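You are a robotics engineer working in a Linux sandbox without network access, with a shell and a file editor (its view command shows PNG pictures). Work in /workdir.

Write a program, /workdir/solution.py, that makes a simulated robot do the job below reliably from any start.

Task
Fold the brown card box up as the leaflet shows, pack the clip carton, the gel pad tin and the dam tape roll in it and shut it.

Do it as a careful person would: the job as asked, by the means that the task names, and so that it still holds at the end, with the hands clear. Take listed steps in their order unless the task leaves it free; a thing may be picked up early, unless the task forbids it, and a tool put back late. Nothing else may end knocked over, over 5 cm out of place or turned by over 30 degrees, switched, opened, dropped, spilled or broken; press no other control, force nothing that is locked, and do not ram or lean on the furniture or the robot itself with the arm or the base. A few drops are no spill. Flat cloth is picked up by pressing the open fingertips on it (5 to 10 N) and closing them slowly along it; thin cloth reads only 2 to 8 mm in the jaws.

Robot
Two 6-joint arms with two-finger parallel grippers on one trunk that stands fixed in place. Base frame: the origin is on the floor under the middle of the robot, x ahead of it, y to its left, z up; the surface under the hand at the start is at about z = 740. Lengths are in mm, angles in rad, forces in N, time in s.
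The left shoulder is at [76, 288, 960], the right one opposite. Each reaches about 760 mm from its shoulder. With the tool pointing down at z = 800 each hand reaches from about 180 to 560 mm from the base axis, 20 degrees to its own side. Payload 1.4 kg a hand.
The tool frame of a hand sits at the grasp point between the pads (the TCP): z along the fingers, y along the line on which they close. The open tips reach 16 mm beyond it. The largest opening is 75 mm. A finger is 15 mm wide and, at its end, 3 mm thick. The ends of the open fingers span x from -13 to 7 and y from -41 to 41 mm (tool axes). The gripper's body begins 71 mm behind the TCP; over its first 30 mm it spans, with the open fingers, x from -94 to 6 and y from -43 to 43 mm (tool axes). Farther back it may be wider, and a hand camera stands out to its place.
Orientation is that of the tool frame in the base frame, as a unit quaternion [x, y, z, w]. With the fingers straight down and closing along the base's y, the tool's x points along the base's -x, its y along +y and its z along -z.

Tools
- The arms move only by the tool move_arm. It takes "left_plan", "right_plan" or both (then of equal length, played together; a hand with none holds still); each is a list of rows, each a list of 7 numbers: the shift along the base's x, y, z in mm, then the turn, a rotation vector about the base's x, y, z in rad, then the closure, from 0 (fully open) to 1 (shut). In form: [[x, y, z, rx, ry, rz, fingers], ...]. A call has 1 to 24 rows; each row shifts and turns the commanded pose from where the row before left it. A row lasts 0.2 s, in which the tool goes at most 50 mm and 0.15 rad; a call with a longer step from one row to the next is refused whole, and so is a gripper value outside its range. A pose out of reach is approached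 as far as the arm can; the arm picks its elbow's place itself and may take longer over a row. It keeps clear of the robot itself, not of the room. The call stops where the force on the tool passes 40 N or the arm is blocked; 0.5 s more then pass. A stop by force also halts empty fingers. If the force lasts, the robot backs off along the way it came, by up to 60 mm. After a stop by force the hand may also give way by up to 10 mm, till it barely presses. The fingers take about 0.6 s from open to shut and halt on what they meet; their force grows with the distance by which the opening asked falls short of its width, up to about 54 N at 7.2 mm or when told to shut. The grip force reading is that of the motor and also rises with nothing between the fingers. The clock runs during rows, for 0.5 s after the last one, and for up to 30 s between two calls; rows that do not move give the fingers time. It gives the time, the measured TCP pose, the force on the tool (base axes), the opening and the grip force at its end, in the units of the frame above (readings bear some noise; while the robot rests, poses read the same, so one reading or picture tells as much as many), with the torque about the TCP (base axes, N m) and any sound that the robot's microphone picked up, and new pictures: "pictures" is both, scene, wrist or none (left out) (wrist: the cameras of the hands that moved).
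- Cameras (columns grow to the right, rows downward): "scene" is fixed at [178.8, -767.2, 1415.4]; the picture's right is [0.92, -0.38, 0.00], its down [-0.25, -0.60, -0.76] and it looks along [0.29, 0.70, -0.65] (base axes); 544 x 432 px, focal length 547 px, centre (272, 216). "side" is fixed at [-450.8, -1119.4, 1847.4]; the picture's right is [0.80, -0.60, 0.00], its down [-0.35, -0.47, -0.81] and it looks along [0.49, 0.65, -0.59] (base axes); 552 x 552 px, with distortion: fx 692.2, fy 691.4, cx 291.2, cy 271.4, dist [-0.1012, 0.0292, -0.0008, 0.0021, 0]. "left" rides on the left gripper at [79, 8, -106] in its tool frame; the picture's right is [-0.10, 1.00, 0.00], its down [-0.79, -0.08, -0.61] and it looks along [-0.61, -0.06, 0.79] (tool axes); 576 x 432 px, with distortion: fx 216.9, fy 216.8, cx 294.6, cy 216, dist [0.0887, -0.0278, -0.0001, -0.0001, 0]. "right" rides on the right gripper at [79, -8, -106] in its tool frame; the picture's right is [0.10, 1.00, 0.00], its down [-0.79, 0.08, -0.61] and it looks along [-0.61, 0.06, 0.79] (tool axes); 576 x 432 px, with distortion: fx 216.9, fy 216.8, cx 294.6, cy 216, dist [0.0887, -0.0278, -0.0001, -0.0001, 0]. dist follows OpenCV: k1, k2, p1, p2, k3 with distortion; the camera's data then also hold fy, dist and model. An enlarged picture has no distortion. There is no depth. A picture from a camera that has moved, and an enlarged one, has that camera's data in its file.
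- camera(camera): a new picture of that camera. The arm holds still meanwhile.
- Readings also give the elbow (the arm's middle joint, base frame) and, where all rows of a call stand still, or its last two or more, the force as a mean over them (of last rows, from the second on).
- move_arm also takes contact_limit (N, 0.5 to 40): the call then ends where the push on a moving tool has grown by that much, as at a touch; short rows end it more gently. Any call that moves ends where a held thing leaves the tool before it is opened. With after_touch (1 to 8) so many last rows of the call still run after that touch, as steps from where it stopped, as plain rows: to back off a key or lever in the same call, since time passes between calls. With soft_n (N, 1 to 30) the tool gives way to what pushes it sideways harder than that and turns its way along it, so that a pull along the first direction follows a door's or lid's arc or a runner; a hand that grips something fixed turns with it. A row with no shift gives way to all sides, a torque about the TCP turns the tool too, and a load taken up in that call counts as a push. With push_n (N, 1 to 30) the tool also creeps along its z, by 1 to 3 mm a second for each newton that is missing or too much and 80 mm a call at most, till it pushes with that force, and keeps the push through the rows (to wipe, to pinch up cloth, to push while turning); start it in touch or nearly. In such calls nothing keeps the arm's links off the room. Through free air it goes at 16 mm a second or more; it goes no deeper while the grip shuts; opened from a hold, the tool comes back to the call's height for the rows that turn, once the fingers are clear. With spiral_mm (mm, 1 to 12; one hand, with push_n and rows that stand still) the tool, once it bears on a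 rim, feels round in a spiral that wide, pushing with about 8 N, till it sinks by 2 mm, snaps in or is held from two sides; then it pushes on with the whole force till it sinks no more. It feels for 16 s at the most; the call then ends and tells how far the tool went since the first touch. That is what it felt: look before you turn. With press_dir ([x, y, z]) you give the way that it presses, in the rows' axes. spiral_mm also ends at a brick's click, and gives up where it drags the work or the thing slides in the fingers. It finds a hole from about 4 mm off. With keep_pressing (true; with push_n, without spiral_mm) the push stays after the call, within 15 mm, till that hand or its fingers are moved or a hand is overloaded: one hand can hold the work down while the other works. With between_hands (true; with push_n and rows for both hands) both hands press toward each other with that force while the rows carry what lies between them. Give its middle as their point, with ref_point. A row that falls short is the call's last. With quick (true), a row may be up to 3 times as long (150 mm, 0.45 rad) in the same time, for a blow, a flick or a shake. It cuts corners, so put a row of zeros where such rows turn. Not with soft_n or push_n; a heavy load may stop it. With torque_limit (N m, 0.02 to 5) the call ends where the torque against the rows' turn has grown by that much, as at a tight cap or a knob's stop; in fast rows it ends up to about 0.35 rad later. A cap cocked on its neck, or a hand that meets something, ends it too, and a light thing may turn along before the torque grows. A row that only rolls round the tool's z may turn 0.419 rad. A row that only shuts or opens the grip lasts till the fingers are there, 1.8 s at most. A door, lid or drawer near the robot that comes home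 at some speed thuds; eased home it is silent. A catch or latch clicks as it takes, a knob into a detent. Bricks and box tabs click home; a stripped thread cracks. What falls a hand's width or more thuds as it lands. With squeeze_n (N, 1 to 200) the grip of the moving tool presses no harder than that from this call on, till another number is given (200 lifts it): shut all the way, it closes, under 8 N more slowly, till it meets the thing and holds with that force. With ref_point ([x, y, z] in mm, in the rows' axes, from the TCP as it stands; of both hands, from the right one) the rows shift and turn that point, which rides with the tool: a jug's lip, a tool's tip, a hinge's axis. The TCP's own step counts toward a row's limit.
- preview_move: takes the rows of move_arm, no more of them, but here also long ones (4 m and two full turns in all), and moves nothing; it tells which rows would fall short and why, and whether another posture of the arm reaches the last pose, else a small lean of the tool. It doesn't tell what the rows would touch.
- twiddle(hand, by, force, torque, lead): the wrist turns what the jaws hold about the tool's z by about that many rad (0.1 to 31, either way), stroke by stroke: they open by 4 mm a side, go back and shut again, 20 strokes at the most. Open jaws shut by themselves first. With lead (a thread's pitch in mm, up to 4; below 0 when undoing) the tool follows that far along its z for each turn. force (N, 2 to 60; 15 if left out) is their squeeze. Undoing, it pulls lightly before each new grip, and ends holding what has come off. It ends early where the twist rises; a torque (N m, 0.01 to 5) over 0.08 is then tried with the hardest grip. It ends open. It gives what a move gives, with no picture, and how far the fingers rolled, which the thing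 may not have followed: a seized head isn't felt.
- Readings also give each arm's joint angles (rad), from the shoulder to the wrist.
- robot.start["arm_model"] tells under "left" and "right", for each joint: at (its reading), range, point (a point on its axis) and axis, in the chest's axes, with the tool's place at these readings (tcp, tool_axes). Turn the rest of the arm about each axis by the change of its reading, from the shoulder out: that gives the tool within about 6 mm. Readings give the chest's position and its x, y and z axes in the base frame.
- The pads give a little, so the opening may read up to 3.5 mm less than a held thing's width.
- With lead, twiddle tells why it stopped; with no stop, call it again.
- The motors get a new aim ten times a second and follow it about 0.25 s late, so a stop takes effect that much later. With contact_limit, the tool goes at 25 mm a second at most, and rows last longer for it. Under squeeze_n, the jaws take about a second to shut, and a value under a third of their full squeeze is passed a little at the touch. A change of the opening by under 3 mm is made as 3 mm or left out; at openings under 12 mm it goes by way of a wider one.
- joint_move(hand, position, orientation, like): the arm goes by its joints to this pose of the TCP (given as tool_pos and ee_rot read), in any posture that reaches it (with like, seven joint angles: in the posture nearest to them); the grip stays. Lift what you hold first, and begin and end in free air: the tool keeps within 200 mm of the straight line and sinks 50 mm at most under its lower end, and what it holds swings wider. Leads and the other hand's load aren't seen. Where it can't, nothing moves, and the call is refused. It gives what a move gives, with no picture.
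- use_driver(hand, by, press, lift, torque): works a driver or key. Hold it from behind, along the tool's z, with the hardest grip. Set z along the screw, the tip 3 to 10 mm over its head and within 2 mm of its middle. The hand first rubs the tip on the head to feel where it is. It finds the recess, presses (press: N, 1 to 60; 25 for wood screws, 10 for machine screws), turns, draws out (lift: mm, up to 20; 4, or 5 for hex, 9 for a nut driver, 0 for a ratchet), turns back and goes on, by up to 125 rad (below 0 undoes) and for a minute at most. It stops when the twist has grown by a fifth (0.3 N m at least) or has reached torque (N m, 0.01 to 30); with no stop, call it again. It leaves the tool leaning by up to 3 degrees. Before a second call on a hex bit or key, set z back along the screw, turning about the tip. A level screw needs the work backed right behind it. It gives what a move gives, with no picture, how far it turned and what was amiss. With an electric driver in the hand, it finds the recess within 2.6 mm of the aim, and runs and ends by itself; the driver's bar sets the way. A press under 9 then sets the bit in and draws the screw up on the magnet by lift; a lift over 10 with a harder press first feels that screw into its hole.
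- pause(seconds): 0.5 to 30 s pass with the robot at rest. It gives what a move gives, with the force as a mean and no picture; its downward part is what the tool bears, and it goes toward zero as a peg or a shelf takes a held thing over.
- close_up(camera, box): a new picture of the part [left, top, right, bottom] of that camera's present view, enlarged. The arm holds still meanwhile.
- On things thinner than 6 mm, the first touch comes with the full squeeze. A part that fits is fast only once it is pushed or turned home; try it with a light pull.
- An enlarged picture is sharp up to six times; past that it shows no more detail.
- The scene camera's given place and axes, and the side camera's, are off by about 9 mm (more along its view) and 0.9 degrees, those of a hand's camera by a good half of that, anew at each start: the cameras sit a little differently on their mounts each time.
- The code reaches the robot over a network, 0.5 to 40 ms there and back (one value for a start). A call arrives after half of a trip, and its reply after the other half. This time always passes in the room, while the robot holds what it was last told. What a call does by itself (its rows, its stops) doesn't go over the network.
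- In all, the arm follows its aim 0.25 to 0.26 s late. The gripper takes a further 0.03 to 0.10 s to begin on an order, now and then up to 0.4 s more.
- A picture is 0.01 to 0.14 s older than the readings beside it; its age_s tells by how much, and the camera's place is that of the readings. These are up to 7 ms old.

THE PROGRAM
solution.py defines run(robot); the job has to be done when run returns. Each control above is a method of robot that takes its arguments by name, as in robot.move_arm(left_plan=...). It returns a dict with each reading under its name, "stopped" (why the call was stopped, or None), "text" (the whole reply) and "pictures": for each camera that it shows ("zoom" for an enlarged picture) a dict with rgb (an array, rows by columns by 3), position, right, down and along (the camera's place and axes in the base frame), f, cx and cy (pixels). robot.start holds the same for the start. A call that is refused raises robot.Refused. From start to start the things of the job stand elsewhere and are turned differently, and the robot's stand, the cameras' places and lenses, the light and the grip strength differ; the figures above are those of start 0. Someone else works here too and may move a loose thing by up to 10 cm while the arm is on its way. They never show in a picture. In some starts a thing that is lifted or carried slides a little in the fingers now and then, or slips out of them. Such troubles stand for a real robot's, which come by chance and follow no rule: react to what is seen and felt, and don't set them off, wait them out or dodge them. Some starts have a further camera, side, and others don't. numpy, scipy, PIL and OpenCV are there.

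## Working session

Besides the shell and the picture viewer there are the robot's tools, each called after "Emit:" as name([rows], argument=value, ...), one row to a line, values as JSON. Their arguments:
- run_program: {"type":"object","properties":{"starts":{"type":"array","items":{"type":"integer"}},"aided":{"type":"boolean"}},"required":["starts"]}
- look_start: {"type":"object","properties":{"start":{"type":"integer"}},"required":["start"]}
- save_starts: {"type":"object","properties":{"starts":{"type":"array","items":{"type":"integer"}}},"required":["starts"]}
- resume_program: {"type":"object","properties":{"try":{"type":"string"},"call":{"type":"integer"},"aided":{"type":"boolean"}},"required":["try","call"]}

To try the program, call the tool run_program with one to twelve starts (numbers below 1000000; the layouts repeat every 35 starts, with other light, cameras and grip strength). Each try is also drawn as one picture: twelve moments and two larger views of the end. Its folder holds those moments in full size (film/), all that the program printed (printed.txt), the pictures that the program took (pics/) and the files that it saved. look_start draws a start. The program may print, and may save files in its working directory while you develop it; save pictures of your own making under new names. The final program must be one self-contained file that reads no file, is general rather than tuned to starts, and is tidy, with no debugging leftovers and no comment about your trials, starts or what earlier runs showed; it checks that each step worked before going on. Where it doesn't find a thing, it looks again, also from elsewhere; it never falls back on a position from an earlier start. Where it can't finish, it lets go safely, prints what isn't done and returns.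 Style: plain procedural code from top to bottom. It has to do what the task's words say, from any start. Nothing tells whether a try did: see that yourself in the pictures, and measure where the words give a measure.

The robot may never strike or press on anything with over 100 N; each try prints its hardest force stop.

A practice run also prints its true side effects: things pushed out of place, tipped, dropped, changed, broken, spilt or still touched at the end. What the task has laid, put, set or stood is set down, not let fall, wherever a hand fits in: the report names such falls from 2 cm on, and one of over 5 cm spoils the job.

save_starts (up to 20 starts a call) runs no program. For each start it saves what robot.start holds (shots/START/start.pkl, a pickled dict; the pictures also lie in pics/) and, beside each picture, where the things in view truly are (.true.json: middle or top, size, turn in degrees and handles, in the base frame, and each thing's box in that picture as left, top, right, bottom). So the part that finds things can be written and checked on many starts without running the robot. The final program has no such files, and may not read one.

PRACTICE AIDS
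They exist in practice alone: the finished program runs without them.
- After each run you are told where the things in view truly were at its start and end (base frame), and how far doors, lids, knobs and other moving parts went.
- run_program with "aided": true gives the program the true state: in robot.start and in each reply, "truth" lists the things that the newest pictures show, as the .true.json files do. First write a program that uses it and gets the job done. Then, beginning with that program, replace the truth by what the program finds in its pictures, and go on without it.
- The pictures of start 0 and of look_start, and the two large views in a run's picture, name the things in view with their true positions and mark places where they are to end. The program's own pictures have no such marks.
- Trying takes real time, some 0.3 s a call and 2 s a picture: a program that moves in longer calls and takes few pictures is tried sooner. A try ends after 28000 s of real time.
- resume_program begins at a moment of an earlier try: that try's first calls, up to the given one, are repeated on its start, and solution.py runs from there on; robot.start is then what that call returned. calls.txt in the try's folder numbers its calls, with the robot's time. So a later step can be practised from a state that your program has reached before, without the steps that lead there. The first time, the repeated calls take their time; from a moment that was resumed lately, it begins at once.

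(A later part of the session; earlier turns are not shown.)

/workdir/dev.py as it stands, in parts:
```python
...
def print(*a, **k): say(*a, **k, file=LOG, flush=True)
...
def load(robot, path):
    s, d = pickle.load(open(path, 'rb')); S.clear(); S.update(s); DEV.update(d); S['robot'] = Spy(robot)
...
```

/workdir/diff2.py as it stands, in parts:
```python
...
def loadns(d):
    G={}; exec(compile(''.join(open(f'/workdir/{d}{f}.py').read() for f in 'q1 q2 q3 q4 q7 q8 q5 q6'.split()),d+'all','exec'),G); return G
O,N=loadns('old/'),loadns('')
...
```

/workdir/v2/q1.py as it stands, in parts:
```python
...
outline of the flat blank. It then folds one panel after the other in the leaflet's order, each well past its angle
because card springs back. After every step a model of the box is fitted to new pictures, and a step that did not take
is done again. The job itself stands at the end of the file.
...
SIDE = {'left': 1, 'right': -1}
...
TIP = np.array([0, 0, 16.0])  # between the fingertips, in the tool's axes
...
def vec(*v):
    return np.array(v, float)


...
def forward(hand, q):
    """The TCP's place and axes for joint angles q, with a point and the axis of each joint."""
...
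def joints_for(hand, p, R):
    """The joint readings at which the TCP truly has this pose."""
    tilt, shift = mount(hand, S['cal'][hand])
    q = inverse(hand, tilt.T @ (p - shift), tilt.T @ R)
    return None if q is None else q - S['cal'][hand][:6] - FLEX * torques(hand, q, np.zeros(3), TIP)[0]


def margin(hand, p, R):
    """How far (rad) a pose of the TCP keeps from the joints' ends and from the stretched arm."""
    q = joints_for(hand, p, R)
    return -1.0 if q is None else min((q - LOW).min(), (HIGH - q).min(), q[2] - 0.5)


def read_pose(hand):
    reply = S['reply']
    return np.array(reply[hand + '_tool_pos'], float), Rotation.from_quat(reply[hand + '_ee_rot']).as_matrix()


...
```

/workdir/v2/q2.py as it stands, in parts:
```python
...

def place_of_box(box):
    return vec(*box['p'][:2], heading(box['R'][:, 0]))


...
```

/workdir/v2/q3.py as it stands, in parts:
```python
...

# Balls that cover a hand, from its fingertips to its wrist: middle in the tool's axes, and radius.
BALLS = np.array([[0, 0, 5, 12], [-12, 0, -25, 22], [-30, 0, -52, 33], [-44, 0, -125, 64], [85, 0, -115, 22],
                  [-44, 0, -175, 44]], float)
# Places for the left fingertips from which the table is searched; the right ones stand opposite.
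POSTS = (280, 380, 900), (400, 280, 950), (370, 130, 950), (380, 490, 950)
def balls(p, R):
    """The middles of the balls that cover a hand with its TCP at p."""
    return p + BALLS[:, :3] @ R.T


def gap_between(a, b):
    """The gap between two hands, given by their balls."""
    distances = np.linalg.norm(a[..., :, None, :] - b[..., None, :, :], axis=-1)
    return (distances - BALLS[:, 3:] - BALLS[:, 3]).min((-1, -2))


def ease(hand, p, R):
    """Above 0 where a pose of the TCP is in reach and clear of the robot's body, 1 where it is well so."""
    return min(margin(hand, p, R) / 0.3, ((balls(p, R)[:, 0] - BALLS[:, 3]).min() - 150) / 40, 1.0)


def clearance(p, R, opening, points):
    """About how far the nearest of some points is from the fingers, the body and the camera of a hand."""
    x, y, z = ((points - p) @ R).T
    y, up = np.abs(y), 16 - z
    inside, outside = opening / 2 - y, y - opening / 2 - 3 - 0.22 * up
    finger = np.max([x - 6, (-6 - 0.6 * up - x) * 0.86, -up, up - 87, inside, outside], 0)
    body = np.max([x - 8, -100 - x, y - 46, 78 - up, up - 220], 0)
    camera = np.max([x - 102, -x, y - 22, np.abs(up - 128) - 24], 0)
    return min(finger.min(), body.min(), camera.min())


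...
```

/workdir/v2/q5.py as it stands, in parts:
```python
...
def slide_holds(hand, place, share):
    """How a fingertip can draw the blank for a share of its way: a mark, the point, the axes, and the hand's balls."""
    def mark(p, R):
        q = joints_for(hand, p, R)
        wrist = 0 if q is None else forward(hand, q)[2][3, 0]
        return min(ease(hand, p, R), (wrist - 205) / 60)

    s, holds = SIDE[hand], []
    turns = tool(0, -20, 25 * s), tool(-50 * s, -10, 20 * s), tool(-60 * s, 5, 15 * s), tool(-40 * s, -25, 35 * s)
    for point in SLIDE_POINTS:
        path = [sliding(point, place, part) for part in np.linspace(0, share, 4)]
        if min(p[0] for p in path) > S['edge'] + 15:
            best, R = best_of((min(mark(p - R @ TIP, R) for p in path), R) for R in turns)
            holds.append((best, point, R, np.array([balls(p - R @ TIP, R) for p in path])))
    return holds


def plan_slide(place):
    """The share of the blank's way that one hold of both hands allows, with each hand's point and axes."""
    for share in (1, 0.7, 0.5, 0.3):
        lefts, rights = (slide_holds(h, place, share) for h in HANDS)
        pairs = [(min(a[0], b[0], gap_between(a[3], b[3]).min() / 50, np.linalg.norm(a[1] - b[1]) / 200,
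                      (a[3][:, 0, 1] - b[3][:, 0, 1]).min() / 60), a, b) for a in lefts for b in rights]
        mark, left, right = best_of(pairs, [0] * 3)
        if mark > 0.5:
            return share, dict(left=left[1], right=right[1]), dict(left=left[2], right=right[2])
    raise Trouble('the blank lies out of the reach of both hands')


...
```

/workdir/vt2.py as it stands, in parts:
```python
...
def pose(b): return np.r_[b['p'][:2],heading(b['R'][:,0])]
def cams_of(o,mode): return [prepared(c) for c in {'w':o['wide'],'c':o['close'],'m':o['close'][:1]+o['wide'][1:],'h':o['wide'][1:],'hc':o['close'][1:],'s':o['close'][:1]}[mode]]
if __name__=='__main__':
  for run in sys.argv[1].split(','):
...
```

```bash
cd /workdir && sed -n 260,516p q5.py; cat aid.py
```

```text
    S['box'] = changed(box, **{name: 90})
    let_go(hand, 24, 50)
    lift_off(holder)


# ---------------------------------------------------------------- the front wall

def fork(x, z, lean, opening, inward, down):
    """The way point of a hand astride the front wall, by its inner fingertip, pressing inwards and down."""
    R = tool(90, lean)
    return local([x, 0, z], R, closure(opening), vec(-inward, 0, -down), vec(0, -np.sign(R[0, 1]) * opening / 2, 16))


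def press_along(hand, forks, gain):
    """Take a hand through some forks, adding to their inward and downward forces as it falls short."""
    extra = np.zeros(2)
    for x, z, lean, opening, *push in forks:
        move({hand: fork(x, z, lean, opening, *(push + extra))}, speed=30, slipping=2)
        extra = np.clip(extra + np.multiply(gain, local_place(hand)[::2] - [x, z]), -5, 4)


def raise_front(hand, holder, bent):
    """Take hold of the box by a side wall, and raise the front wall against the ears.

    A flat wall is lifted off the table with the box, so that a finger gets under it. One whose top is bent over
    already is raised by the outer finger."""
    def on_side(degrees, box=S['box']):
        R = about([0, -1, 0], 90) @ tool(-90, 0, 30)
        return pose_on(changed(box, left_side=degrees), 'left side', vec(-112.5, 24, 0), R)

    side = min(angle('left side'), 82)
    p, R = on_side(side)
    travel({hand: fork(25, 80, 55, 56, 0, 0) if bent else fork(118, 13, 50, 0, 0, 0),
            holder: [way(p - 75 * R[:, 2], R, closure(36), at=np.zeros(3)), way(p)]})
    settle(holder)
    grip_card(holder)
    if bent:
        *path, last = (fork(3, 65, 55, 56, 1.5, -1), fork(-10, 66, 48, 48, 2.5, -1), fork(-18, 64, 42, 43, 3, -0.5),
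                       fork(-30, 59.5, 33, 36, 4, 0))
    else:
        lifted = changed(dict(S['box'], p=S['box']['p'] + 14 * UP), base=6)
        move({holder: way(*on_side(side, lifted), force=UP)}, speed=60)
        move({hand: fork(94, 13, 50, 0, 0, 0)}, speed=60)
        *path, last = (fork(83, 30, 50, 0, 1, -1), fork(66, 48, 50, 0, 1, -1), fork(42, 61, 50, 0, 1.5, -1),
                       fork(21, 65, 50, 0, 2, -0.5), fork(0, 64, 48, 0, 3.5, 0))
    move({holder: [way(p, R), way(force=-14 * UP)]}, speed=40)
    move({hand: path}, speed=40)
    move({holder: way(*on_side(90.5))})
    move({hand: last}, speed=30)
    felt = (place_of(hand, last['at']) - last['p']) @ S['axes'][:, 0] - 2
    S['origin'] = S['origin'] + np.clip(felt, -6, 4) * S['axes'][:, 0]


def curl_inner_wall(hand, bent):
    """Roll the inner wall over the ears and down into the box.

    The inner finger draws along it as it presses, so that the wall's top bends first. It then eases the front wall off
    the free side, which the top can so press upright by its ear."""
    if bent:
        press_along(hand, [(-27, 48, 22, 32, 3, 3), (-24, 38, 16, 30, 2, 4)], (0, 0.3))
    else:
        press_along(hand, [(-5, 71, 45, 18, 3.5, 0.3), (-12, 70, 43, 24, 4.5, 3), (-19, 65, 35, 31, 3.5, 3.5),
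                           (-25, 59, 27, 35, 2.5, 4)], (0.3, 0.3))
        x = local_place(hand)[0]
        press_along(hand, [(x + 9, 55, 22, 12 - x, -1, 3.5), (x + 8, 48, 17, 12 - x, -1, 3.5),
                           (x + 7, 39, 14, 9 - x, -0.5, 3.5)], (0, 0.3))
        let_set()
    press_along(hand, [(-22, 28, 14, 29, 1, 3.5), (-21, 18, 10, 25, 2, 3.5), (-19, 13, 0, 21, 2.5, 3)], (0, 0.3))
    if local_place(hand)[2] > 28:
        raise Trouble('the inner wall did not go down')


def pinch_walls(hand):
    """Close the jaws on both walls, which takes the tabs to their slots, and press down until these click."""
    shut = dict(grip=1)
    move({hand: fork(-7, 13, 0, 8, 2, 2) | shut}, hold=7, slipping=2)
    if read_width(hand) < 5:
        raise Trouble('the jaws did not get both walls')
    for squeeze in (18, 24, 24):
        if S['clicks'] < 2:
            move({hand: way(force=np.zeros(3))}, slipping=2)
            move({hand: [fork(-9.5, z, 0, 12.5, 2, 0) for z in (local_place(hand)[2], 16)]}, slipping=2, squeeze_n=200)
            move({hand: fork(-7, 16, 0, 8, 2, 2) | shut}, hold=4, slipping=2, squeeze_n=squeeze)
        for force in (10, 17, 23):
            if S['clicks'] < 2 and local_place(hand)[2] > 5:
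                move({hand: fork(-7, 10, 0, 8, 0, force) | shut}, slipping=2)


def roll_front(name):
    """Raise the front wall and roll it over the ears, while the other hand holds the box."""
    hand, holder = work_at(name)
    bent = angle('wall top') + angle('inner wall') > 45
    raise_front(hand, holder, bent)
    curl_inner_wall(hand, bent)
    pinch_walls(hand)
    S['box'] = changed(S['box'], front_wall=90, wall_top=78, inner_wall=101, left_side=90, right_side=90,
                       left_front_ear=90, right_front_ear=90)
    let_go(hand, 30, 90)
    let_go(holder, 30, 80)


def press_tabs(name):
    """Press on the rolled wall's top until its tabs have clicked into the base."""
    hand = work_at(name)[0]
    travel({hand: local([-3.5, 0, 56], tool(160), 1, at=TIP)})
    settle(hand)
    move({hand: local([-3.5, 0, 50])}, speed=20)
    for force in (8, 15, 22, 26):
        move({hand: way(force=-force * UP)}, hold=4)
        if S['clicks'] >= 2 and force > 20:
            S['locked'], S['box'] = True, changed(S['box'], front_wall=90, wall_top=90, inner_wall=90)
            break
    lift_off(hand)


# ---------------------------------------------------------------- the back wall and the lid's wings and flap

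def raise_back(name):
    """Bend the back wall square to the base: the lid is held flat while the tray is rocked up onto the wall."""
    def pushing(degrees, force, radius=146):
        lean = np.interp(degrees, [0, 90], [-58, -34])
        return local(polar(radius, 164 - degrees), tool(90, lean), 1, polar(-force, 170 - degrees), TIP)

    holder, hand = work_at(name)
    travel({holder: local([64, 0, 12], tool(180, 40), closure(20), at=TIP), hand: pushing(0, 0, 156)})
    move({holder: [local([64, 0, 4]), local(force=-18 * UP)]}, speed=40)
    move({hand: [pushing(0, 0), pushing(0, 4)]}, speed=30)
    move({hand: [pushing(degrees, 5) for degrees in np.linspace(5, 92, 13)]}, speed=60)
    let_set()
    move({hand: [pushing(degrees, 3) for degrees in np.linspace(85, 48, 6)] + [pushing(46, 0, 180)]}, speed=60)
    S['box'] = changed(S['box'], base=38, back_wall=38)
    lift_off(holder)


def take_from_end(p, R, opening):
    """The left hand takes a part of the raised lid by its faces."""
    travel({'left': way(p - 45 * R[:, 2], R, closure(opening), at=np.zeros(3))})
    settle('left', within=2)
    move({'left': way(p)}, speed=60)
    grip_card('left')


def fold_wing(name):
    """Take a wing from the lid's end and turn it well past the right angle, while the tray is held."""
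    def turned(degrees):
        part = np.clip((degrees - first) / 90, 0, 1)
        return pose_on(changed(box, back_wall=wall + 12 * part, lid=lid + 8 * part, **{name: degrees}), name, point, R)

    box, s, top = S['box'], np.sign(PANELS[name][3][0][0]), 153
    point, R = vec(116 * s, 220, 0), about(UP, -10 * s) @ frame([0, -1, 0], [0, 0, -s])
    wall, lid, now = angle('back wall'), angle('lid'), angle(name)
    first = max(now, 25) if s < 0 else now
    take_from_end(turned(now)[0], turned(first)[1], 56)
    move({'left': [way(*turned(degrees)) for degrees in np.linspace(first, top, 12)]}, turn=0.6)
    let_set()
    S['box'] = changed(box, **{name: 90})
    back = [turned(degrees) for degrees in np.linspace(top, 94, 5)[1:]] + [pose_on(S['box'], name, point, R)]
    move({'left': [way(*pose) for pose in back]}, turn=0.6)
    let_go('left', 30)
    follow_holder()


def fold_flap(name):
    """Take the flap and turn it over while the lid is lowered onto the table, which bears the strain."""
    def turned(part, flap):
        return way(*pose_on(changed(box, base=wall * part, lid=lid + (15 - lid) * part, lid_flap=flap), name, point, R))

    box, top = S['box'], 112
    point, R = vec(0, 278, 0), about(UP, 30) @ frame([0, -1, 0], [0, 0, -1])
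    wall, lid, now = angle('back wall'), angle('lid'), angle(name)
    first, *rest = [turned(part, now + (top - now) * part) for part in np.linspace(0, 1, 10)]
    take_from_end(first['p'], first['R'], 50)
    move({'left': rest}, speed=80, turn=0.5)
    let_set()
    move({'left': [turned(part, top * (0.6 + 0.4 * part)) for part in np.linspace(1, 0, 7)[1:]]}, speed=80, turn=0.5)
    S['box'] = changed(box, lid_flap=0.6 * top)
    let_go('left', 30)


# ---------------------------------------------------------------- shutting the lid

def behind_lid(wall, lid, force=None):
    """The way point of a hand with one fingertip on the lid and the other behind the back wall."""
    tip = polar(49.3, wall) + polar(58, wall + lid) + polar(2, wall + lid - 90)
    across = tip - polar(36, wall) - polar(2.5, wall - 90)
    R, opening = tool(90, min(66, 180 - heading(across[::2]))), np.linalg.norm(across) * (wall > 60)
    return local(tip + [0, 66, 0], R, closure(opening), force, vec(0, np.sign(R[2, 1]) * opening / 2, 16))


def astride_flap(lid, flap, off=0, force=None):
    """The way point of a hand with one fingertip on the flap, or `off` it, and the other on the lid."""
    crease = polar(49.3, 90) + polar(127.9, 90 + lid, 54)
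    tip = crease + polar(30, 90 + lid + flap) + polar(2 + off, lid + flap)
    across = crease - polar(18, 90 + lid) + polar(2, lid) - tip
    R, opening = tool(90, -heading(across[::2]), -14), np.linalg.norm(across)
    return local(tip, R, closure(opening), force, vec(0, -np.sign(R[0, 1]) * opening / 2, 16))


def lower_lid(behind, ahead):
    """One hand bends the back wall and the lid over, while the other holds the box down. Gives the force it takes."""
    start = behind_lid(50, 0) | dict(p=local([170, 66, 55])['p'])
    travel({ahead: local([-100, 87, 58], tool(90, -50), 1, at=TIP), behind: start})
    settle(ahead, behind)
    move({ahead: [local([-100, 87, 49]), local(force=-9 * UP)]}, speed=30)
    stages = (38, 0, 0), (55, 0, 0.3), (72, 2, 0.8), (90, 6, 1.5)
    move({behind: [behind_lid(wall, lid, polar(push, wall + lid + 90)) for wall, lid, push in stages]}, speed=60)
    force = 2.5
    for lid in (20, 34, 48, 59, 59, 59):
        aim = behind_lid(90, lid, polar(force, 190 + lid))
        move({behind: aim}, speed=40)
        short = (aim['p'] - place_of(behind, aim['at'])) @ S['axes'] @ polar(1, 180 + lid)
        if lid == 59 and abs(short) < 1.5:
            break
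        force = np.clip(force + 0.25 * short, 1, 7)
    move({behind: local(force=force * vec(-0.3, 0, -1))})
    return force


def tuck_flap(behind, ahead, force):
    """The hand ahead bends the flap under and leads it in behind the front wall, while the other keeps the lid down."""
    flap, parts = angle('lid flap'), np.linspace(0, 1, 4)
    over = astride_flap(58, flap, 8)
    round_lid = [local(p) for p in ([-106, 87, 58], [-175, 87, 75], [-180, 54, 140])]
    move({ahead: [local(force=np.zeros(3)), *round_lid, over | dict(p=over['p'] + 40 * UP)]}, speed=100)
    move({ahead: over}, speed=50)
    move({ahead: [astride_flap(59, flap + (112 - flap) * part, 0, vec(3.8, 0, -0.5) * part) for part in parts],
          behind: [local(force=vec(-0.3 * force - 2.4 * part, 0, -force)) for part in parts]}, speed=30, hold=3)
    move({ahead: [astride_flap(lid, 112, 0, vec(3.8, 0, -1.5)) for lid in (67, 74)],
          behind: [behind_lid(90, lid) for lid in (66, 74)]}, speed=20, hold=3)
    for down in (3, 5, 7):
        if local_place(ahead)[2] > 60:
            move({ahead: local(force=vec(3.8, 0, -down))}, hold=3)
    if local_place(ahead)[2] > 62:
        raise Trouble('the flap does not go into the box')


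def press_lid(behind, ahead):
    """Press the lid down until it is flush with the walls."""
    move({behind: local(force=vec(-1.5, 0, -4))})
    move({ahead: [local(force=np.zeros(3)), local([-165, 54, 90]), local([-150, 0, 125])]}, speed=60)
    move({ahead: local([-124, 0, 100], tool(90), closure(16), at=TIP)})
    move({ahead: local([-124, 0, 66])}, speed=80)
    move({ahead: local([-124, 0, 50], force=-6 * UP), behind: behind_lid(90, 89, vec(-1, 0, -2))}, speed=20)
    for force in (10, 14):
        if local_place(ahead)[2] > 52:
            move({ahead: way(force=-force * UP)})
    let_set()


def shut_lid(name):
    """Bring the lid over with its wings inside the side walls, tuck its flap in and press it home."""
    behind, ahead = work_at(PANELS[name][0])
    tuck_flap(behind, ahead, lower_lid(behind, ahead))
    press_lid(behind, ahead)
    S['box'] = changed(S['box'], back_wall=88, lid=92, lid_flap=88, left_lid_wing=90, right_lid_wing=90)
    move({ahead: [local(force=np.zeros(3)), local([-150, 0, 130])],
          behind: [local(force=np.zeros(3)), local([10, 66, 90])]})
# ---- compare vision with the truth
def has_truth(): return 'base' in DEV['truth']
def set_off():
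    if has_truth(): DEV['off'] = S['box']['p'] - true_box()['p']; print('off', DEV['off'], round(wrap(heading(S['box']['R'][:, 0]) - heading(true_box()['R'][:, 0])), 2), end=' ')
    print('scene', S['scene'][:3], np.degrees(S['scene'][3:]), 'views', len(S['views']))
_calibrate, _recheck, _fit_box, _find_things, _spot_thing = calibrate, recheck_calibration, fit_box, find_things, spot_thing
def calibrate(): _calibrate(); set_off(); print('edge', S['edge'], 'box', S['spots'])
def recheck_calibration(): _recheck(); set_off()
def fit_box(cams, expected, step, name):
    b, share = _fit_box(cams, expected, step, name); record('box', cams=S['cams'], expected=expected, fitted=b, share=share, stepname=step.__name__, name=name)
    old = DEV.get('angles', np.zeros(15)); DEV['angles'] = b['angles']
    line = f"  seen #{DEV['obs']} {share:.2f} {b['p'][0]:.0f} {b['p'][1]:.0f} {heading(b['R'][:, 0]):.1f} " + ' '.join(f"{short(n)}={b['angles'][i]:.0f}" for n, i in INDEX.items() if abs(b['angles'][i] - old[i]) > 2)
    if has_truth():
        t = true_box(); d = b['p'] - t['p'] - DEV['off']; e = b['angles'] - t['angles']
        line += f" | err {d[0]:.1f} {d[1]:.1f} {wrap(heading(b['R'][:, 0]) - heading(t['R'][:, 0])):.1f} " + ' '.join(f"{short(n)}:{b['angles'][i]:.0f}({t['angles'][i]:.0f})" for n, i in INDEX.items() if abs(e[i]) > 4 and (i not in (2, 3) or b['angles'][1] < 80))
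    print(line); return b, share
def thing_line(n, spot):
    if not has_truth() or n not in DEV['truth']: return f'{n.split()[-1]} {spot}'
    d = spot - true_thing(n) - [*DEV['off'], 0]
    return f"{n.split()[-1]} {spot} err {d[0]:.0f} {d[1]:.0f} {0 if is_round(n) else wrap(2 * d[3]) / 2:.0f}" + (f" TILT {DEV['truth'][n]['tilt']}" if DEV['truth'][n].get('tilt', 0) > 4 else '')
def find_things(*names):
    c = DEV['calls']
    try: _find_things(*names)
    finally: record('things', cams=S['cams'])
    print(f"  found #{DEV['obs']} +{DEV['calls'] - c}", '; '.join(thing_line(n, S['things'][n]) for n in names))
def spot_thing(name, cam):
    m, spot = _spot_thing(name, cam)
    if sys._getframe(1).f_code.co_name == 'hover_over': record('thing', cams=[cam], name=name); print(f"  hover #{DEV['obs']} {m:.2f}", thing_line(name, spot))
    return m, spot
```

```bash
cd /workdir && cat t30.py; echo ----; cat t31.py; python - <<'E'
import pickle
L=pickle.load(open('layouts.pkl','rb'))
print(L[24]); print(L[29])
E
ls runs/101_start24 runs/101_start29 runs/095_start122 | head -80
```

```text
import sys,pickle,numpy as np
G={}; exec(''.join(open('/workdir/'+f+'.py').read() for f in 'q1 q2 q3 q4 q7 q8 q5 q6'.split()),G); S=G['S']
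np.set_printoptions(precision=2,suppress=True,linewidth=200)
import glob,re
from scipy.spatial.transform import Rotation as Rot
class Fake:
    class Refused(Exception): pass
    def __getattr__(s,n): return lambda **kw: dict(S['reply'],stopped=None,text='')
om=G['move']
for d in sorted(glob.glob('runs/089_*')+glob.glob('runs/095_*')):
    L=open(d+'/log.txt').read().split('\n')
    idx=[i for i,l in enumerate(L) if l.startswith('>')]
    for a,b in zip(idx,idx[1:]):
        if 'slide_blank' not in L[a]: continue
        c=L[a].split()[1]; S.clear(); S.update(pickle.load(open(f'{d}/ck_{c}.pkl','rb'))[0]); S['robot']=Fake()
        stop=[re.sub(r'.*?(blocked|meet|40 N).*',r'\1',l)+' '+l.split()[1]+(' L' if 'left hand' in l else ' R') for l in L[a:b] if 'STOP' in l and 'back_off' not in l]
        rec=[]
        def mv(ways,**kw):
            w={h:x if isinstance(x,list) else [x] for h,x in ways.items()}
            path=G['sample'](w,kw.get('speed',200),kw.get('turn',.65))
            info={}
            for h in path:
                qs=np.array([G['joints_for'](h,s['p'],s['R']) for s in path[h]])
                P=np.array([G['forward'](h,q)[2] for q in qs])
                pl=G['aims'](h,path[h])
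                Ps=np.array([G['forward'](h,G['inverse'](h,*s['sent']))[2] for s in pl])
                info[h]=(np.max(-G['SIDE'][h]*qs[:,0]),P[:,3,0].min(),Ps[:,3,0].min(),max(np.linalg.norm(s['sent'][0]-G['forward'](h,q)[0]) for s,q in zip(pl,qs)))
            rec.append(info); om(ways,**kw)
            if len(rec)==3: raise StopIteration
        G['move']=mv
        try: G['slide_blank'](G['place_for']('sides'))
        except StopIteration: pass
        print(d[5:],c,' | '.join(f"{h[0]} sw {max(r[h][0] for r in rec):.2f} x {min(r[h][1] for r in rec):.0f} {min(r[h][2] for r in rec):.0f} off {max(r[h][3] for r in rec):.0f}" for h in G['HANDS']),stop)
----
"""slide plans: old and new, from every first slide of the last runs"""
import sys,pickle,glob,copy,numpy as np
np.set_printoptions(precision=0,suppress=True,linewidth=200)
N={}; exec(''.join(open(f'/workdir/{f}.py').read() for f in 'q1 q2 q3 q4 q7 q8 q5 q6'.split()),N); S=N['S']
src=open('q5.py').read()
M={}; exec(''.join(open(f'/workdir/{f}.py').read() for f in 'q1 q2 q3 q4 q7 q8 q5 q6'.split()).replace('- 205) / 60','+ 999) / 60'),M)
for d in sorted(glob.glob('runs/089_*')+glob.glob('runs/095_*')+glob.glob('runs/086_*')):
    L=open(d+'/log.txt').read().split('\n')
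    idx=[i for i,l in enumerate(L) if l.startswith('>')]
    for a,b in zip(idx,idx[1:]):
        if 'slide_blank' not in L[a]: continue
        c=L[a].split()[1]; ck=pickle.load(open(f'{d}/ck_{c}.pkl','rb'))[0]; out=[]
        for G in (M,N):
            G['S'].clear(); G['S'].update(copy.deepcopy(ck))
            try:
                sh,pt,ax=G['plan_slide'](G['place_for']('sides'))
                w=min(G['balls'](G['sliding'](pt[h],G['place_for']('sides'),u*sh)-ax[h]@G['TIP'],ax[h])[-1,0] for h in pt for u in np.linspace(0,1,4))
                out.append(f"{sh} {pt['left'][:2]} {pt['right'][:2]} w{w:.0f}")
            except G['Trouble'] as t: out.append('NONE')
        stop=[l[:60] for l in L[a:b] if 'STOP' in l and 'back_off' not in l]
        if out[0]!=out[1] or stop: print(d[5:],c,' -> '.join(out),stop)
{'brown card box': {'name': 'brown card box', 'centre': [380.0, 81.0, 741.0], 'size': [173.0, 138.0, 3.0], 'yaw': -52.0, 'tilt': 0, 'foot_top_z': [740.0, 743.0], 'box': [135, 39, 290, 205]}, 'clip carton': {'name': 'clip carton', 'centre': [694.0, -174.0, 750.0], 'size': [70.0, 45.0, 21.0], 'yaw': 141.0, 'tilt': 0, 'foot_top_z': [740.0, 761.0], 'box': [134, 272, 167, 302]}, 'brown card box inside': {'name': 'brown card box inside', 'top': [381.0, 82.0, 743.0], 'size': [146.0, 101.0], 'yaw': -52.0}, 'gel pad tin': {'name': 'gel pad tin', 'centre': [469.0, -201.0, 749.0], 'size': [51.0, 51.0, 19.0], 'yaw': -180.0, 'tilt': 0, 'foot_top_z': [740.0, 759.0], 'box': [43, 195, 88, 224]}, 'dam tape roll': {'name': 'dam tape roll', 'centre': [395.0, 365.0, 749.0], 'size': [54.0, 54.0, 18.0], 'yaw': -55.0, 'tilt': 0, 'foot_top_z': [740.0, 758.0], 'box': [394, 106, 445, 153]}, 'brown card box left back ear': {'name': 'brown card box left back ear', 'centre': [386.0, 226.0,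 741.0], 'handles': [[409.0, 231.0, 741.0]], 'moves': 'turns', 'axis': [0.61, -0.79, 0.0], 'pivot': [364.0, 210.0, 741.0], 'now': 0.0, 'shut_open': [90.0, 0.0], 'box': [289, 108, 333, 160]}, 'brown card box left side': {'name': 'brown card box left side', 'centre': [312.0, 169.0, 741.0], 'moves': 'turns', 'axis': [0.79, 0.61, 0.0], 'pivot': [327.0, 150.0, 741.0], 'now': 0.0, 'shut_open': [90.0, 0.0], 'box': [203, 0, 315, 133]}, 'brown card box back wall': {'name': 'brown card box back wall', 'centre': [454.0, 139.0, 741.0], 'moves': 'turns', 'axis': [0.61, -0.79, 0.0], 'pivot': [435.0, 123.0, 741.0], 'now': -0.0, 'shut_open': [90.0, 0.0], 'box': [219, 134, 312, 218]}, 'brown card box left lid wing': {'name': 'brown card box left lid wing', 'centre': [466.0, 274.0, 741.0], 'handles': [[466.0, 292.0, 741.0]], 'moves': 'turns', 'axis': [0.79, 0.61, 0.0], 'pivot': [475.0, 258.0, 741.0], 'now': 0.0, 'shut_open': [90.0, 0.0], 'box': [313, 159, 371, 205]}, 'brown card box lid': {'name': 'brown card box lid', 'centre': [525.0, 192.0, 741.0], 'moves': 'turns', 'axis': [0.61, -0.79, 0.0], 'pivot': [474.0, 153.0, 741.0], 'now': -0.0, 'shut_open': [90.0, 0.0], 'box': [245, 161, 350, 254]}, 'brown card box left front ear': {'name': 'brown card box left front ear', 'centre': [237.0, 111.0, 741.0], 'handles': [[225.0, 90.0, 741.0]], 'moves': 'turns', 'axis': [-0.61, 0.79, 0.0], 'pivot': [260.0, 130.0, 741.0], 'now': -0.0, 'shut_open': [90.0, 0.0], 'box': [156, -12, 229, 43]}, 'brown card box front wall': {'name': 'brown card box front wall', 'centre': [306.0, 24.0, 741.0], 'moves': 'turns', 'axis': [-0.61, 0.79, 0.0], 'pivot': [325.0, 39.0, 741.0], 'now': -0.0, 'shut_open': [90.0, 0.0], 'box': [96, -9, 205, 149]}, 'brown card box right back ear': {'name': 'brown card box right back ear',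 'centre': [522.0, 50.0, 741.0], 'handles': [[536.0, 66.0, 741.0]], 'moves': 'turns', 'axis': [0.61, -0.79, 0.0], 'pivot': [500.0, 33.0, 741.0], 'now': 0.0, 'shut_open': [90.0, 0.0], 'box': [204, 204, 234, 230]}, 'brown card box lid flap': {'name': 'brown card box lid flap', 'centre': [591.0, 244.0, 741.0], 'handles': [[601.0, 252.0, 741.0]], 'moves': 'turns', 'axis': [0.61, -0.79, 0.0], 'pivot': [575.0, 231.0, 741.0], 'now': 0.0, 'shut_open': [90.0, 0.0], 'box': [294, 217, 352, 260]}, 'brown card box wall top': {'name': 'brown card box wall top', 'centre': [284.0, 7.0, 741.0], 'moves': 'turns', 'axis': [-0.61, 0.79, 0.0], 'pivot': [287.0, 9.0, 741.0], 'now': -0.0, 'shut_open': [90.0, 0.0], 'box': [93, -10, 160, 120]}, 'brown card box right side': {'name': 'brown card box right side', 'centre': [448.0, -7.0, 741.0], 'moves': 'turns', 'axis': [-0.79, -0.61, 0.0], 'pivot': [433.0, 13.0, 741.0], 'now': -0.0, 'shut_open': [90.0, 0.0], 'box': [126, 149, 218, 218]}}
{'brown card box': {'name': 'brown card box', 'centre': [366.0, 159.0, 741.0], 'size': [173.0, 138.0, 3.0], 'yaw': -128.0, 'tilt': 0, 'foot_top_z': [740.0, 743.0], 'box': [169, 95, 295, 211]}, 'clip carton': {'name': 'clip carton', 'centre': [269.0, -55.0, 750.0], 'size': [70.0, 45.0, 21.0], 'yaw': 13.0, 'tilt': 0, 'foot_top_z': [740.0, 761.0], 'box': [20, 87, 103, 151]}, 'brown card box inside': {'name': 'brown card box inside', 'top': [367.0, 158.0, 743.0], 'size': [146.0, 101.0], 'yaw': -128.0}, 'gel pad tin': {'name': 'gel pad tin', 'centre': [262.0, -209.0, 749.0], 'size': [51.0, 51.0, 19.0], 'yaw': -128.0, 'tilt': 0, 'foot_top_z': [740.0, 759.0]}, 'dam tape roll': {'name': 'dam tape roll', 'centre': [224.0, 369.0, 749.0], 'size': [54.0, 54.0, 18.0], 'yaw': 138.0, 'tilt': 0, 'foot_top_z': [740.0, 758.0], 'box':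 [339, 6, 390, 69]}, 'brown card box right side': {'name': 'brown card box right side', 'centre': [298.0, 71.0, 741.0], 'moves': 'turns', 'axis': [-0.79, 0.61, 0.0], 'pivot': [313.0, 90.0, 741.0], 'now': 0.0, 'shut_open': [90.0, 0.0], 'box': [137, 75, 191, 171]}, 'brown card box right back ear': {'name': 'brown card box right back ear', 'centre': [372.0, 14.0, 741.0], 'handles': [[391.0, 5.0, 741.0]], 'moves': 'turns', 'axis': [-0.61, -0.79, 0.0], 'pivot': [349.0, 30.0, 741.0], 'now': 0.0, 'shut_open': [90.0, 0.0], 'box': [138, 157, 170, 193]}, 'brown card box inner wall': {'name': 'brown card box inner wall', 'centre': [247.0, 250.0, 741.0], 'handles': [[235.0, 260.0, 741.0]], 'moves': 'turns', 'axis': [0.61, 0.79, 0.0], 'pivot': [267.0, 235.0, 741.0], 'now': -0.0, 'shut_open': [90.0, 0.0], 'box': [201, 11, 329, 126]}, 'brown card box wall top': {'name': 'brown card box wall top', 'centre': [269.0, 233.0, 741.0], 'moves': 'turns', 'axis': [0.61, 0.79, 0.0], 'pivot': [272.0, 231.0, 741.0], 'now': -0.0, 'shut_open': [90.0, 0.0], 'box': [202, 55, 313, 130]}, 'brown card box front wall': {'name': 'brown card box front wall', 'centre': [291.0, 216.0, 741.0], 'moves': 'turns', 'axis': [0.61, 0.79, 0.0], 'pivot': [311.0, 201.0, 741.0], 'now': -0.0, 'shut_open': [90.0, 0.0], 'box': [189, 57, 313, 157]}, 'brown card box left front ear': {'name': 'brown card box left front ear', 'centre': [358.0, 305.0, 741.0], 'handles': [[334.0, 311.0, 741.0]], 'moves': 'turns', 'axis': [0.61, 0.79, 0.0], 'pivot': [382.0, 288.0, 741.0], 'now': -0.0, 'shut_open': [90.0, 0.0], 'box': [296, 127, 333, 170]}, 'brown card box right front ear': {'name': 'brown card box right front ear', 'centre': [223.0, 129.0, 741.0], 'handles': [[207.0, 146.0, 741.0]], 'moves': 'turns', 'axis': [0.61, 0.79, 0.0], 'pivot':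 [245.0, 111.0, 741.0], 'now': -0.0, 'shut_open': [90.0, 0.0], 'box': [151, 31, 199, 97]}, 'brown card box right lid wing': {'name': 'brown card box right lid wing', 'centre': [451.0, -34.0, 741.0], 'handles': [[451.0, -52.0, 741.0]], 'moves': 'turns', 'axis': [-0.79, 0.61, 0.0], 'pivot': [460.0, -17.0, 741.0], 'now': 0.0, 'shut_open': [90.0, 0.0], 'box': [136, 193, 168, 232]}, 'brown card box back wall': {'name': 'brown card box back wall', 'centre': [440.0, 102.0, 741.0], 'moves': 'turns', 'axis': [-0.61, -0.79, 0.0], 'pivot': [420.0, 117.0, 741.0], 'now': -0.0, 'shut_open': [90.0, 0.0], 'box': [166, 172, 262, 226]}, 'brown card box left side': {'name': 'brown card box left side', 'centre': [433.0, 247.0, 741.0], 'moves': 'turns', 'axis': [0.79, -0.61, 0.0], 'pivot': [418.0, 227.0, 741.0], 'now': 0.0, 'shut_open': [90.0, 0.0], 'box': [262, 158, 318, 219]}, 'brown card box lid': {'name': 'brown card box lid', 'centre': [510.0, 48.0, 741.0], 'moves': 'turns', 'axis': [-0.61, -0.79, 0.0], 'pivot': [459.0, 87.0, 741.0], 'now': -0.0, 'shut_open': [90.0, 0.0], 'box': [156, 193, 250, 244]}}
runs/095_start122:
calls.txt
ck_108.pkl
ck_120.pkl
ck_138.pkl
ck_151.pkl
ck_169.pkl
ck_176.pkl
ck_194.pkl
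ck_213.pkl
ck_23.pkl
ck_230.pkl
ck_248.pkl
ck_285.pkl
ck_297.pkl
ck_309.pkl
ck_318.pkl
ck_332.pkl
ck_335.pkl
ck_350.pkl
ck_354.pkl
ck_368.pkl
ck_386.pkl
ck_39.pkl
ck_407.pkl
ck_428.pkl
ck_56.pkl
ck_74.pkl
ck_83.pkl
film
film.png
log.txt
obs_001.pkl
obs_002.pkl
obs_003.pkl
obs_004.pkl
obs_005.pkl
obs_006.pkl
obs_007.pkl
obs_008.pkl
obs_009.pkl
obs_010.pkl
obs_011.pkl
obs_012.pkl
obs_013.pkl
obs_014.pkl
obs_015.pkl
obs_016.pkl
obs_017.pkl
obs_018.pkl
obs_019.pkl
obs_020.pkl
obs_021.pkl
obs_022.pkl
obs_023.pkl
obs_024.pkl
obs_025.pkl
obs_026.pkl
obs_027.pkl
obs_028.pkl
obs_029.pkl
obs_030.pkl
obs_031.pkl
obs_032.pkl
obs_033.pkl
obs_034.pkl
obs_035.pkl
obs_036.pkl
obs_037.pkl
obs_038.pkl
obs_039.pkl
obs_040.pkl
obs_041.pkl
obs_042.pkl
obs_043.pkl
obs_044.pkl
obs_045.pkl
obs_046.pkl
obs_047.pkl
obs_048.pkl
```

```bash
cd /workdir && python - <<'E'
s=open('q3.py').read()
old=s[s.index("# Balls that cover a hand"):s.index("# Places for the left")]
new='''# Balls that cover an open hand, from its fingertips to its wrist: middle in the tool's axes, and radius.
BALLS = np.array([[x, y * s, z, radius] for s in (1, -1) for x, y, z, radius in (
    (1, 36, 14, 10), (-9, 42, -31, 19), (-38, 37, -50, 27), (-74, 31, -79, 31), (-9, 31, -73, 32), (-44, 0, -130, 45),
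    (86, 0, -127, 16), (-42, 0, -175, 41))], float)
BAR = vec(0, 0, 827), vec(159, 429, 38)  # the middle and half the size of the robot's crossbar, which the arms shun
'''
s=s.replace(old,new)
old=s[s.index("def ease("):s.index("def clearance(")]
new='''def ease(hand, p, R):
    """Above 0 where a pose of the TCP is in reach and clear of the robot's crossbar, 1 where it is well so."""
    reach = margin(hand, p, R) / 0.3
    if reach < 0:
        return reach
    p, R, joints, _ = forward(hand, joints_for(hand, p, R))
    beyond = np.abs(np.vstack([balls(p, R), joints[3]]) - BAR[0]) - BAR[1]
    gap = (np.linalg.norm(np.maximum(beyond, 0), axis=1) - np.r_[BALLS[:, 3], 50]).min()
    return min(reach, (gap - 8) / 40, 1.0)


'''
s=s.replace(old,new)
open('q3.py','w').write(s)
s=open('q5.py').read()
old=s[s.index("    def mark(p, R):\n        q = joints_for"):s.index("    s, holds = SIDE[hand], []")]
s=s.replace(old,'')
s=s.replace("min(mark(p - R @ TIP, R) for p in path)","min(ease(hand, p - R @ TIP, R) for p in path)")
s=s.replace("(a[3][:, 0, 1] - b[3][:, 0, 1]).min() / 60","(a[3] - b[3])[:, ::8, 1].mean(1).min() / 60")
open('q5.py','w').write(s)
E
python diff1.py 095_start122 095_start124 095_start112 2>&1 | tail -50
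```

```text
DIFF runs/095_start122/ck_169.pkl shift_by_side [358.   0.   0.] 4 4 ok ok
DIFF runs/095_start124/ck_46.pkl slide_blank [338.   0. -90.] 7 8 ok ok
DIFF runs/095_start124/ck_57.pkl slide_blank [338.   0. -90.] 8 8 ok ok
DIFF runs/095_start124/ck_68.pkl slide_blank [338.   0. -90.] 8 8 ok ok
DIFF runs/095_start112/ck_144.pkl shift_by_side [358.   0.   0.] 4 4 ok ok
DIFF runs/095_start112/ck_222.pkl shift_by_side [379.   0.   0.] 5 5 ok ok
DIFF runs/095_start112/ck_52.pkl slide_blank [338.   0. -90.] 8 8 ok ok
DIFF runs/095_start112/ck_63.pkl slide_blank [338.   0. -90.] 7 8 ok ok
('carry', True, 'ok') 10
('fold_ear', True, 'ok') 12
('fold_flap', True, 'ok') 3
('fold_wing', True, 'ok') 6
('hold_front', True, 'ok') 6
('press_tabs', True, 'ok') 3
('pry_up', True, 'ok') 6
('push_over', True, 'ok') 6
('raise_back', True, 'ok') 3
('roll_front', True, 'ok') 3
('set_aside', True, 'ok') 7
('shift_by_front', True, 'ok') 3
('shift_by_side', False, 'ok') 3
('shift_by_side', True, 'ok') 1
('shut_lid', True, 'ok') 3
('slide_blank', False, 'ok') 5
('slide_blank', True, 'ok') 2
```

```bash
cd /workdir && cat > t36.py <<'E'
"""gap of the commanded poses to the crossbar, v2 against current, for slides and shifts"""
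import sys,pickle,glob,copy,re,numpy as np
from scipy.spatial.transform import Rotation as Rot
np.set_printoptions(precision=0,suppress=True,linewidth=200)
def loadns(d):
    G={}; exec(compile(''.join(open(f'/workdir/{d}{f}.py').read() for f in 'q1 q2 q3 q4 q7 q8 q5 q6'.split()),d+'all','exec'),G); return G
O,N=loadns('v2/'),loadns('')
def gap(h,p,R):
    q=N['inverse'](h,p,R)
    if q is None: return 99
    J=N['forward'](h,q)[2]
    b=np.abs(np.vstack([N['balls'](p,R),J[3]])-N['BAR'][0])-N['BAR'][1]
    return (np.linalg.norm(np.maximum(b,0),axis=1)-np.r_[N['BALLS'][:,3],50]).min()
class Fake:
    class Refused(Exception): pass
    def __init__(s,G,width): s.G=G; s.gaps=[]; s.hg=[]; s.width=width; s.pose={h:G['S']['arm'][h]['sent'] for h in G['HANDS']}
    def __getattr__(s,n):
        def f(**kw):
            r=dict(s.G['S']['reply'],stopped=None,text=''); g=999
            k=max([len(kw.get(h+'_plan',[])) for h in s.G['HANDS']])
            for i in range(k):
                for h in s.G['HANDS']:
                    if h+'_plan' in kw:
                        p,R=s.pose[h]; row=kw[h+'_plan'][i]; p=p+row[:3]; R=Rot.from_rotvec(row[3:6]).as_matrix()@R; s.pose[h]=p,R; g=min(g,gap(h,p,R))
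                s.hg.append(N['gap_between'](*[N['balls'](*s.pose[h]) for h in s.G['HANDS']]))
            s.gaps.append(g); r['pictures']={h:None for h in s.G['HANDS']}
            for h in s.G['HANDS']: r[h+'_width']=s.width
            return r
        return f
def play(G,ck,step,a):
    S=G['S']; S.clear(); S.update(copy.deepcopy(ck)); S['robot']=Fake(G,6)
    om=G.setdefault('om',G['move'])
    def mv(ways,**kw):
        om(ways,**kw); r=S['reply']=dict(S['reply'])
        for h in ways:
            a=S['arm'][h]; p,R=G['forward'](h,G['joints_for'](h,a['p'],a['R']))[:2]; r[h+'_tool_pos']=p; r[h+'_ee_rot']=Rot.from_matrix(R).as_quat()
    G['move']=mv; G['settle']=lambda *a,**k:None
    try: G[step](*a); end=''
    except G['Trouble'] as t: end=str(t)
    return S['robot'],end,G['place_of_box'](S['box'])
if __name__=='__main__':
  for d in sorted(sum([glob.glob(f'runs/{a}_*') for a in sys.argv[2:]],[])):
    L=open(d+'/log.txt').read().split('\n'); idx=[i for i,l in enumerate(L) if l.startswith('>')]
    for a,b in zip(idx,idx[1:]):
        if sys.argv[1] not in L[a]: continue
        c=L[a].split()[1]; ck,dev=pickle.load(open(f'{d}/ck_{c}.pkl','rb')); step,arg=dev['step'].split(' ',1)
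        arg=(np.array([float(x) for x in arg.strip('[]').split()]),)
        stop=[re.sub(r'.*?(blocked|meet|40 N).*',r'\1',l) for l in L[a:b] if 'STOP' in l and 'back_off' not in l]
        o=[play(G,ck,step,arg) for G in (O,N)]
        print(d[5:],c,' -> '.join(f"{min(r.gaps,default=0):4.0f} h{min(r.hg,default=0):3.0f} {np.round(pl-arg[0])} {e}" for r,e,pl in o),stop)
E
python t36.py slide_blank 089 095 2>&1 | tail -70
```

```text
089_start70 51   26 h102 [ 2. -0.  0.]  ->   26 h102 [ 2. -0.  0.]  []
089_start70 66   22 h110 [ 2. -1. -0.]  ->   68 h 89 [ 1. -1. -0.]  []
089_start70 77   22 h 98 [ 2. -1.  1.]  ->   73 h 72 [ 1. -1.  1.]  []
089_start71 71   44 h112 [ 33.  19. -48.]  ->   44 h112 [ 33.  19. -48.]  ['meet']
089_start71 81   49 h115 [ 34.  23. -48.]  ->   49 h115 [ 34.  23. -48.]  ['40 N']
089_start71 92   33 h 38 [ 1.  0. -0.]  ->   33 h 38 [ 1.  0. -0.]  ['40 N']
089_start71 108   20 h 99 [ 1.  0. -0.]  ->   77 h 43 [ 1.  0. -0.]  []
089_start71 122   32 h101 [ 0.  1. -0.]  ->   82 h 76 [-0.  1. -0.]  ['blocked']
089_start71 139   24 h103 [2. 0. 1.]  ->   73 h 78 [2. 1. 1.]  []
089_start73 58   66 h 73 [-0.  1.  0.]  ->   66 h 73 [-0.  1.  0.]  []
089_start74 72   38 h114 [ 3.  1. -0.]  ->   38 h114 [ 3.  1. -0.]  []
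089_start75 55   14 h 83 [ 3. -1.  0.]  ->   73 h 62 [ 3. -0.  0.]  ['blocked']
089_start75 69   17 h 87 [ 2. -0.  0.]  ->   76 h 58 [2. 0. 0.]  []
089_start76 69    9 h 98 [ 2. -1.  0.]  ->    9 h 98 [ 2. -1.  0.]  []
089_start76 80   28 h 98 [2. 0. 0.]  ->   28 h 98 [2. 0. 0.]  []
089_start77 56    6 h122 [ 3. -1.  1.]  ->   65 h101 [ 3. -0.  0.]  ['blocked']
089_start77 70    5 h 76 [ 3. -1.  0.]  ->   63 h 49 [ 3. -0.  0.]  []
089_start78 56   29 h 76 [2. 0. 1.]  ->   53 h 84 [ 2.  1. -0.]  []
089_start78 67   34 h 89 [ 2. -1.  1.]  ->   34 h 89 [ 2. -1.  1.]  []
089_start79 69    7 h103 [ 2.  0. -0.]  ->   35 h123 [2. 0. 0.]  []
089_start79 84   68 h 39 [ 1. -1.  1.]  ->   68 h 39 [ 1. -1.  1.]  []
089_start80 67   44 h 64 [-0.  1.  0.]  ->   44 h 64 [-0.  1.  0.]  []
089_start82 63   63 h 64 [-0. -1.  1.]  ->   63 h 64 [-0. -1.  1.]  []
089_start84 62   10 h120 [ 3. -1.  1.]  ->   10 h120 [ 3. -1.  1.]  []
089_start84 73   18 h 76 [ 2. -0.  0.]  ->   18 h 76 [ 2. -0.  0.]  []
095_start107 51    7 h106 [ 2.  1. -0.]  ->    7 h106 [ 2.  1. -0.]  []
095_start110 56   14 h 85 [ 3. -1.  0.]  ->   72 h 64 [ 3. -0.  0.]  []
095_start110 67   27 h 89 [0. 0. 0.]  ->   85 h 61 [0. 1. 0.]  []
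095_start112 52    6 h123 [ 3. -1.  1.]  ->   64 h103 [ 3. -0.  0.]  ['blocked']
095_start112 63    3 h 77 [ 3. -1.  0.]  ->   61 h 50 [ 3. -1.  0.]  []
095_start116 60   22 h 48 [ 1. -0. -0.]  ->   22 h 48 [ 1. -0. -0.]  []
095_start116 75   19 h 98 [ 0.  1. -0.]  ->   38 h 63 [ 0.  1. -0.]  []
095_start116 86   36 h 95 [ 0.  1. -0.]  ->   36 h 95 [ 0.  1. -0.]  []
095_start116 97   35 h 98 [1. 1. 0.]  ->   35 h 98 [1. 1. 0.]  []
095_start116 108   32 h 98 [2. 0. 0.]  ->   32 h 98 [2. 0. 0.]  []
095_start116 117   37 h 98 [1. 1. 0.]  ->   37 h 98 [1. 1. 0.]  []
095_start118 70   22 h  8 [24.  0. 53.]  ->   12 h 69 [25.  2. 52.]  ['blocked']
095_start118 84   23 h 81 [1. 0. 0.]  ->   23 h 81 [1. 0. 0.]  []
095_start118 95   28 h103 [ 1. -1.  0.]  ->   28 h103 [ 1. -1.  0.]  []
095_start118 106    8 h 96 [ 2. -2.  1.]  ->   62 h 73 [ 2. -1.  1.]  []
095_start119 57   10 h120 [ 3. -1.  1.]  ->   69 h 99 [ 2. -0.  0.]  []
095_start119 68   15 h 74 [ 3. -1.  0.]  ->   74 h 48 [ 2. -0.  0.]  []
095_start120 53    2 h106 [1. 0. 0.]  ->   52 h 79 [1. 0. 0.]  []
095_start120 64   52 h 84 [ 1. -3.  1.]  ->   52 h 84 [ 1. -3.  1.]  []
095_start120 70   28 h 92 [ 2. -1.  1.]  ->   77 h 68 [ 1. -1.  1.]  []
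095_start121 70   27 h -5 [-1. -0.  0.]  ->   27 h -5 [-1. -0.  0.]  ['meet']
095_start121 85   17 h 56 [ 0. -0.  1.]  ->   17 h 56 [ 0. -0.  1.]  []
095_start121 96   18 h109 [ 0. -1.  0.]  ->   18 h109 [ 0. -1.  0.]  []
095_start121 107   22 h 89 [ 2. -2.  1.]  ->   22 h 89 [ 2. -2.  1.]  []
095_start122 74   32 h 82 [ 0. -1.  1.]  ->   32 h 82 [ 0. -1.  1.]  ['40 N']
095_start122 83   68 h 51 [-0. -0.  1.]  ->   68 h 51 [-0. -0.  1.]  []
095_start124 46   15 h103 [ 2. -0. -0.]  ->   67 h 55 [ 1.  0. -0.]  []
095_start124 57   34 h105 [ 0.  1. -0.]  ->   79 h 77 [-0.  1. -0.]  []
095_start124 68   24 h107 [2. 0. 0.]  ->   68 h 79 [2. 1. 1.]  []
095_start125 45    7 h100 [ 44. -12. -49.]  ->    6 h109 [ 44. -11. -49.]  []
095_start125 57   36 h 94 [ 1.  0. -0.]  ->   36 h 94 [ 1.  0. -0.]  []
095_start125 68   47 h 93 [ 0.  1. -0.]  ->   47 h 93 [ 0.  1. -0.]  []
095_start125 79   38 h 95 [2. 0. 0.]  ->   38 h 95 [2. 0. 0.]  []
095_start127 71    6 h 96 [ 2. -1.  0.]  ->   55 h 71 [ 2. -1.  0.]  []
095_start127 82   15 h 96 [ 2. -0.  0.]  ->   65 h 71 [2. 0. 0.]  []
```

```bash
cd /workdir && python t36.py shift_by_side 089 095 2>&1 | cut -c1-110 | tail -70
```

```text
089_start70 160   10 h286 [ 0.  0. -0.]  ->   50 h260 [ 0.  0. -0.]  []
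089_start71 225   43 h264 [ 0.  0. -0.]  ->   21 h266 [ 0.  0. -0.]  []
089_start73 145   48 h263 [ 0.  0. -0.]  ->   48 h263 [ 0.  0. -0.]  []
089_start74 157   14 h293 [0. 0. 0.]  ->   58 h270 [0. 0. 0.]  []
089_start74 233   38 h202 [0. 0. 0.]  ->  114 h274 [0. 0. 0.]  []
089_start74 272   96 h233 [ 0.  0. -0.]  ->   96 h233 [ 0.  0. -0.]  []
089_start75 152   34 h258 [0. 0. 0.]  ->   59 h236 [0. 0. 0.]  []
089_start75 230   40 h218 [ 0.  0. -0.]  ->  107 h292 [ 0.  0. -0.]  []
089_start76 165   49 h266 [ 0.  0. -0.]  ->   49 h266 [ 0.  0. -0.]  []
089_start77 155   41 h256 [ 0.  0. -0.]  ->   19 h260 [ 0.  0. -0.]  []
089_start77 234   36 h216 [0. 0. 0.]  ->  104 h288 [0. 0. 0.]  []
089_start78 152    8 h276 [0. 0. 0.]  ->   50 h249 [0. 0. 0.]  []
089_start79 171   32 h189 [ 0.  0. -0.]  ->   30 h274 [ 0.  0. -0.]  []
089_start80 152   46 h247 [ 0.  0. -0.]  ->   46 h247 [ 0.  0. -0.]  []
089_start82 159   13 h279 [0. 0. 0.]  ->   56 h253 [0. 0. 0.]  []
089_start84 155   45 h255 [ 0.  0. -0.]  ->   45 h255 [ 0.  0. -0.]  []
089_start84 236   43 h215 [0. 0. 0.]  ->  112 h309 [0. 0. 0.]  []
095_start107 138   16 h287 [ 0. -0. -0.]  ->   60 h263 [ 0. -0. -0.]  []
095_start110 150    8 h284 [0. 0. 0.]  ->   48 h259 [0. 0. 0.]  []
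095_start112 144   43 h257 [ 0.  0. -0.]  ->   21 h260 [ 0.  0. -0.]  []
095_start112 222   39 h218 [ 0.  0. -0.]  ->  105 h289 [ 0.  0. -0.]  []
095_start116 202   52 h262 [0. 0. 0.]  ->   52 h262 [0. 0. 0.]  []
095_start118 190   48 h258 [0. 0. 0.]  ->   48 h258 [0. 0. 0.]  []
095_start119 152    7 h282 [ 0.  0. -0.]  ->   48 h255 [ 0.  0. -0.]  []
095_start119 232   45 h216 [ 0.  0. -0.]  ->   46 h245 [ 0.  0. -0.]  []
095_start120 153    7 h281 [0. 0. 0.]  ->   45 h254 [0. 0. 0.]  []
095_start121 194   47 h248 [-0.  0. -0.]  ->   47 h248 [-0.  0. -0.]  []
095_start122 169   13 h281 [0. 0. 0.]  ->   56 h253 [0. 0. 0.]  []
095_start124 155   44 h260 [0. 0. 0.]  ->   44 h260 [0. 0. 0.]  []
095_start125 173   46 h250 [0. 0. 0.]  ->   46 h250 [0. 0. 0.]  []
095_start127 167   49 h259 [0. 0. 0.]  ->   49 h259 [0. 0. 0.]  []
```

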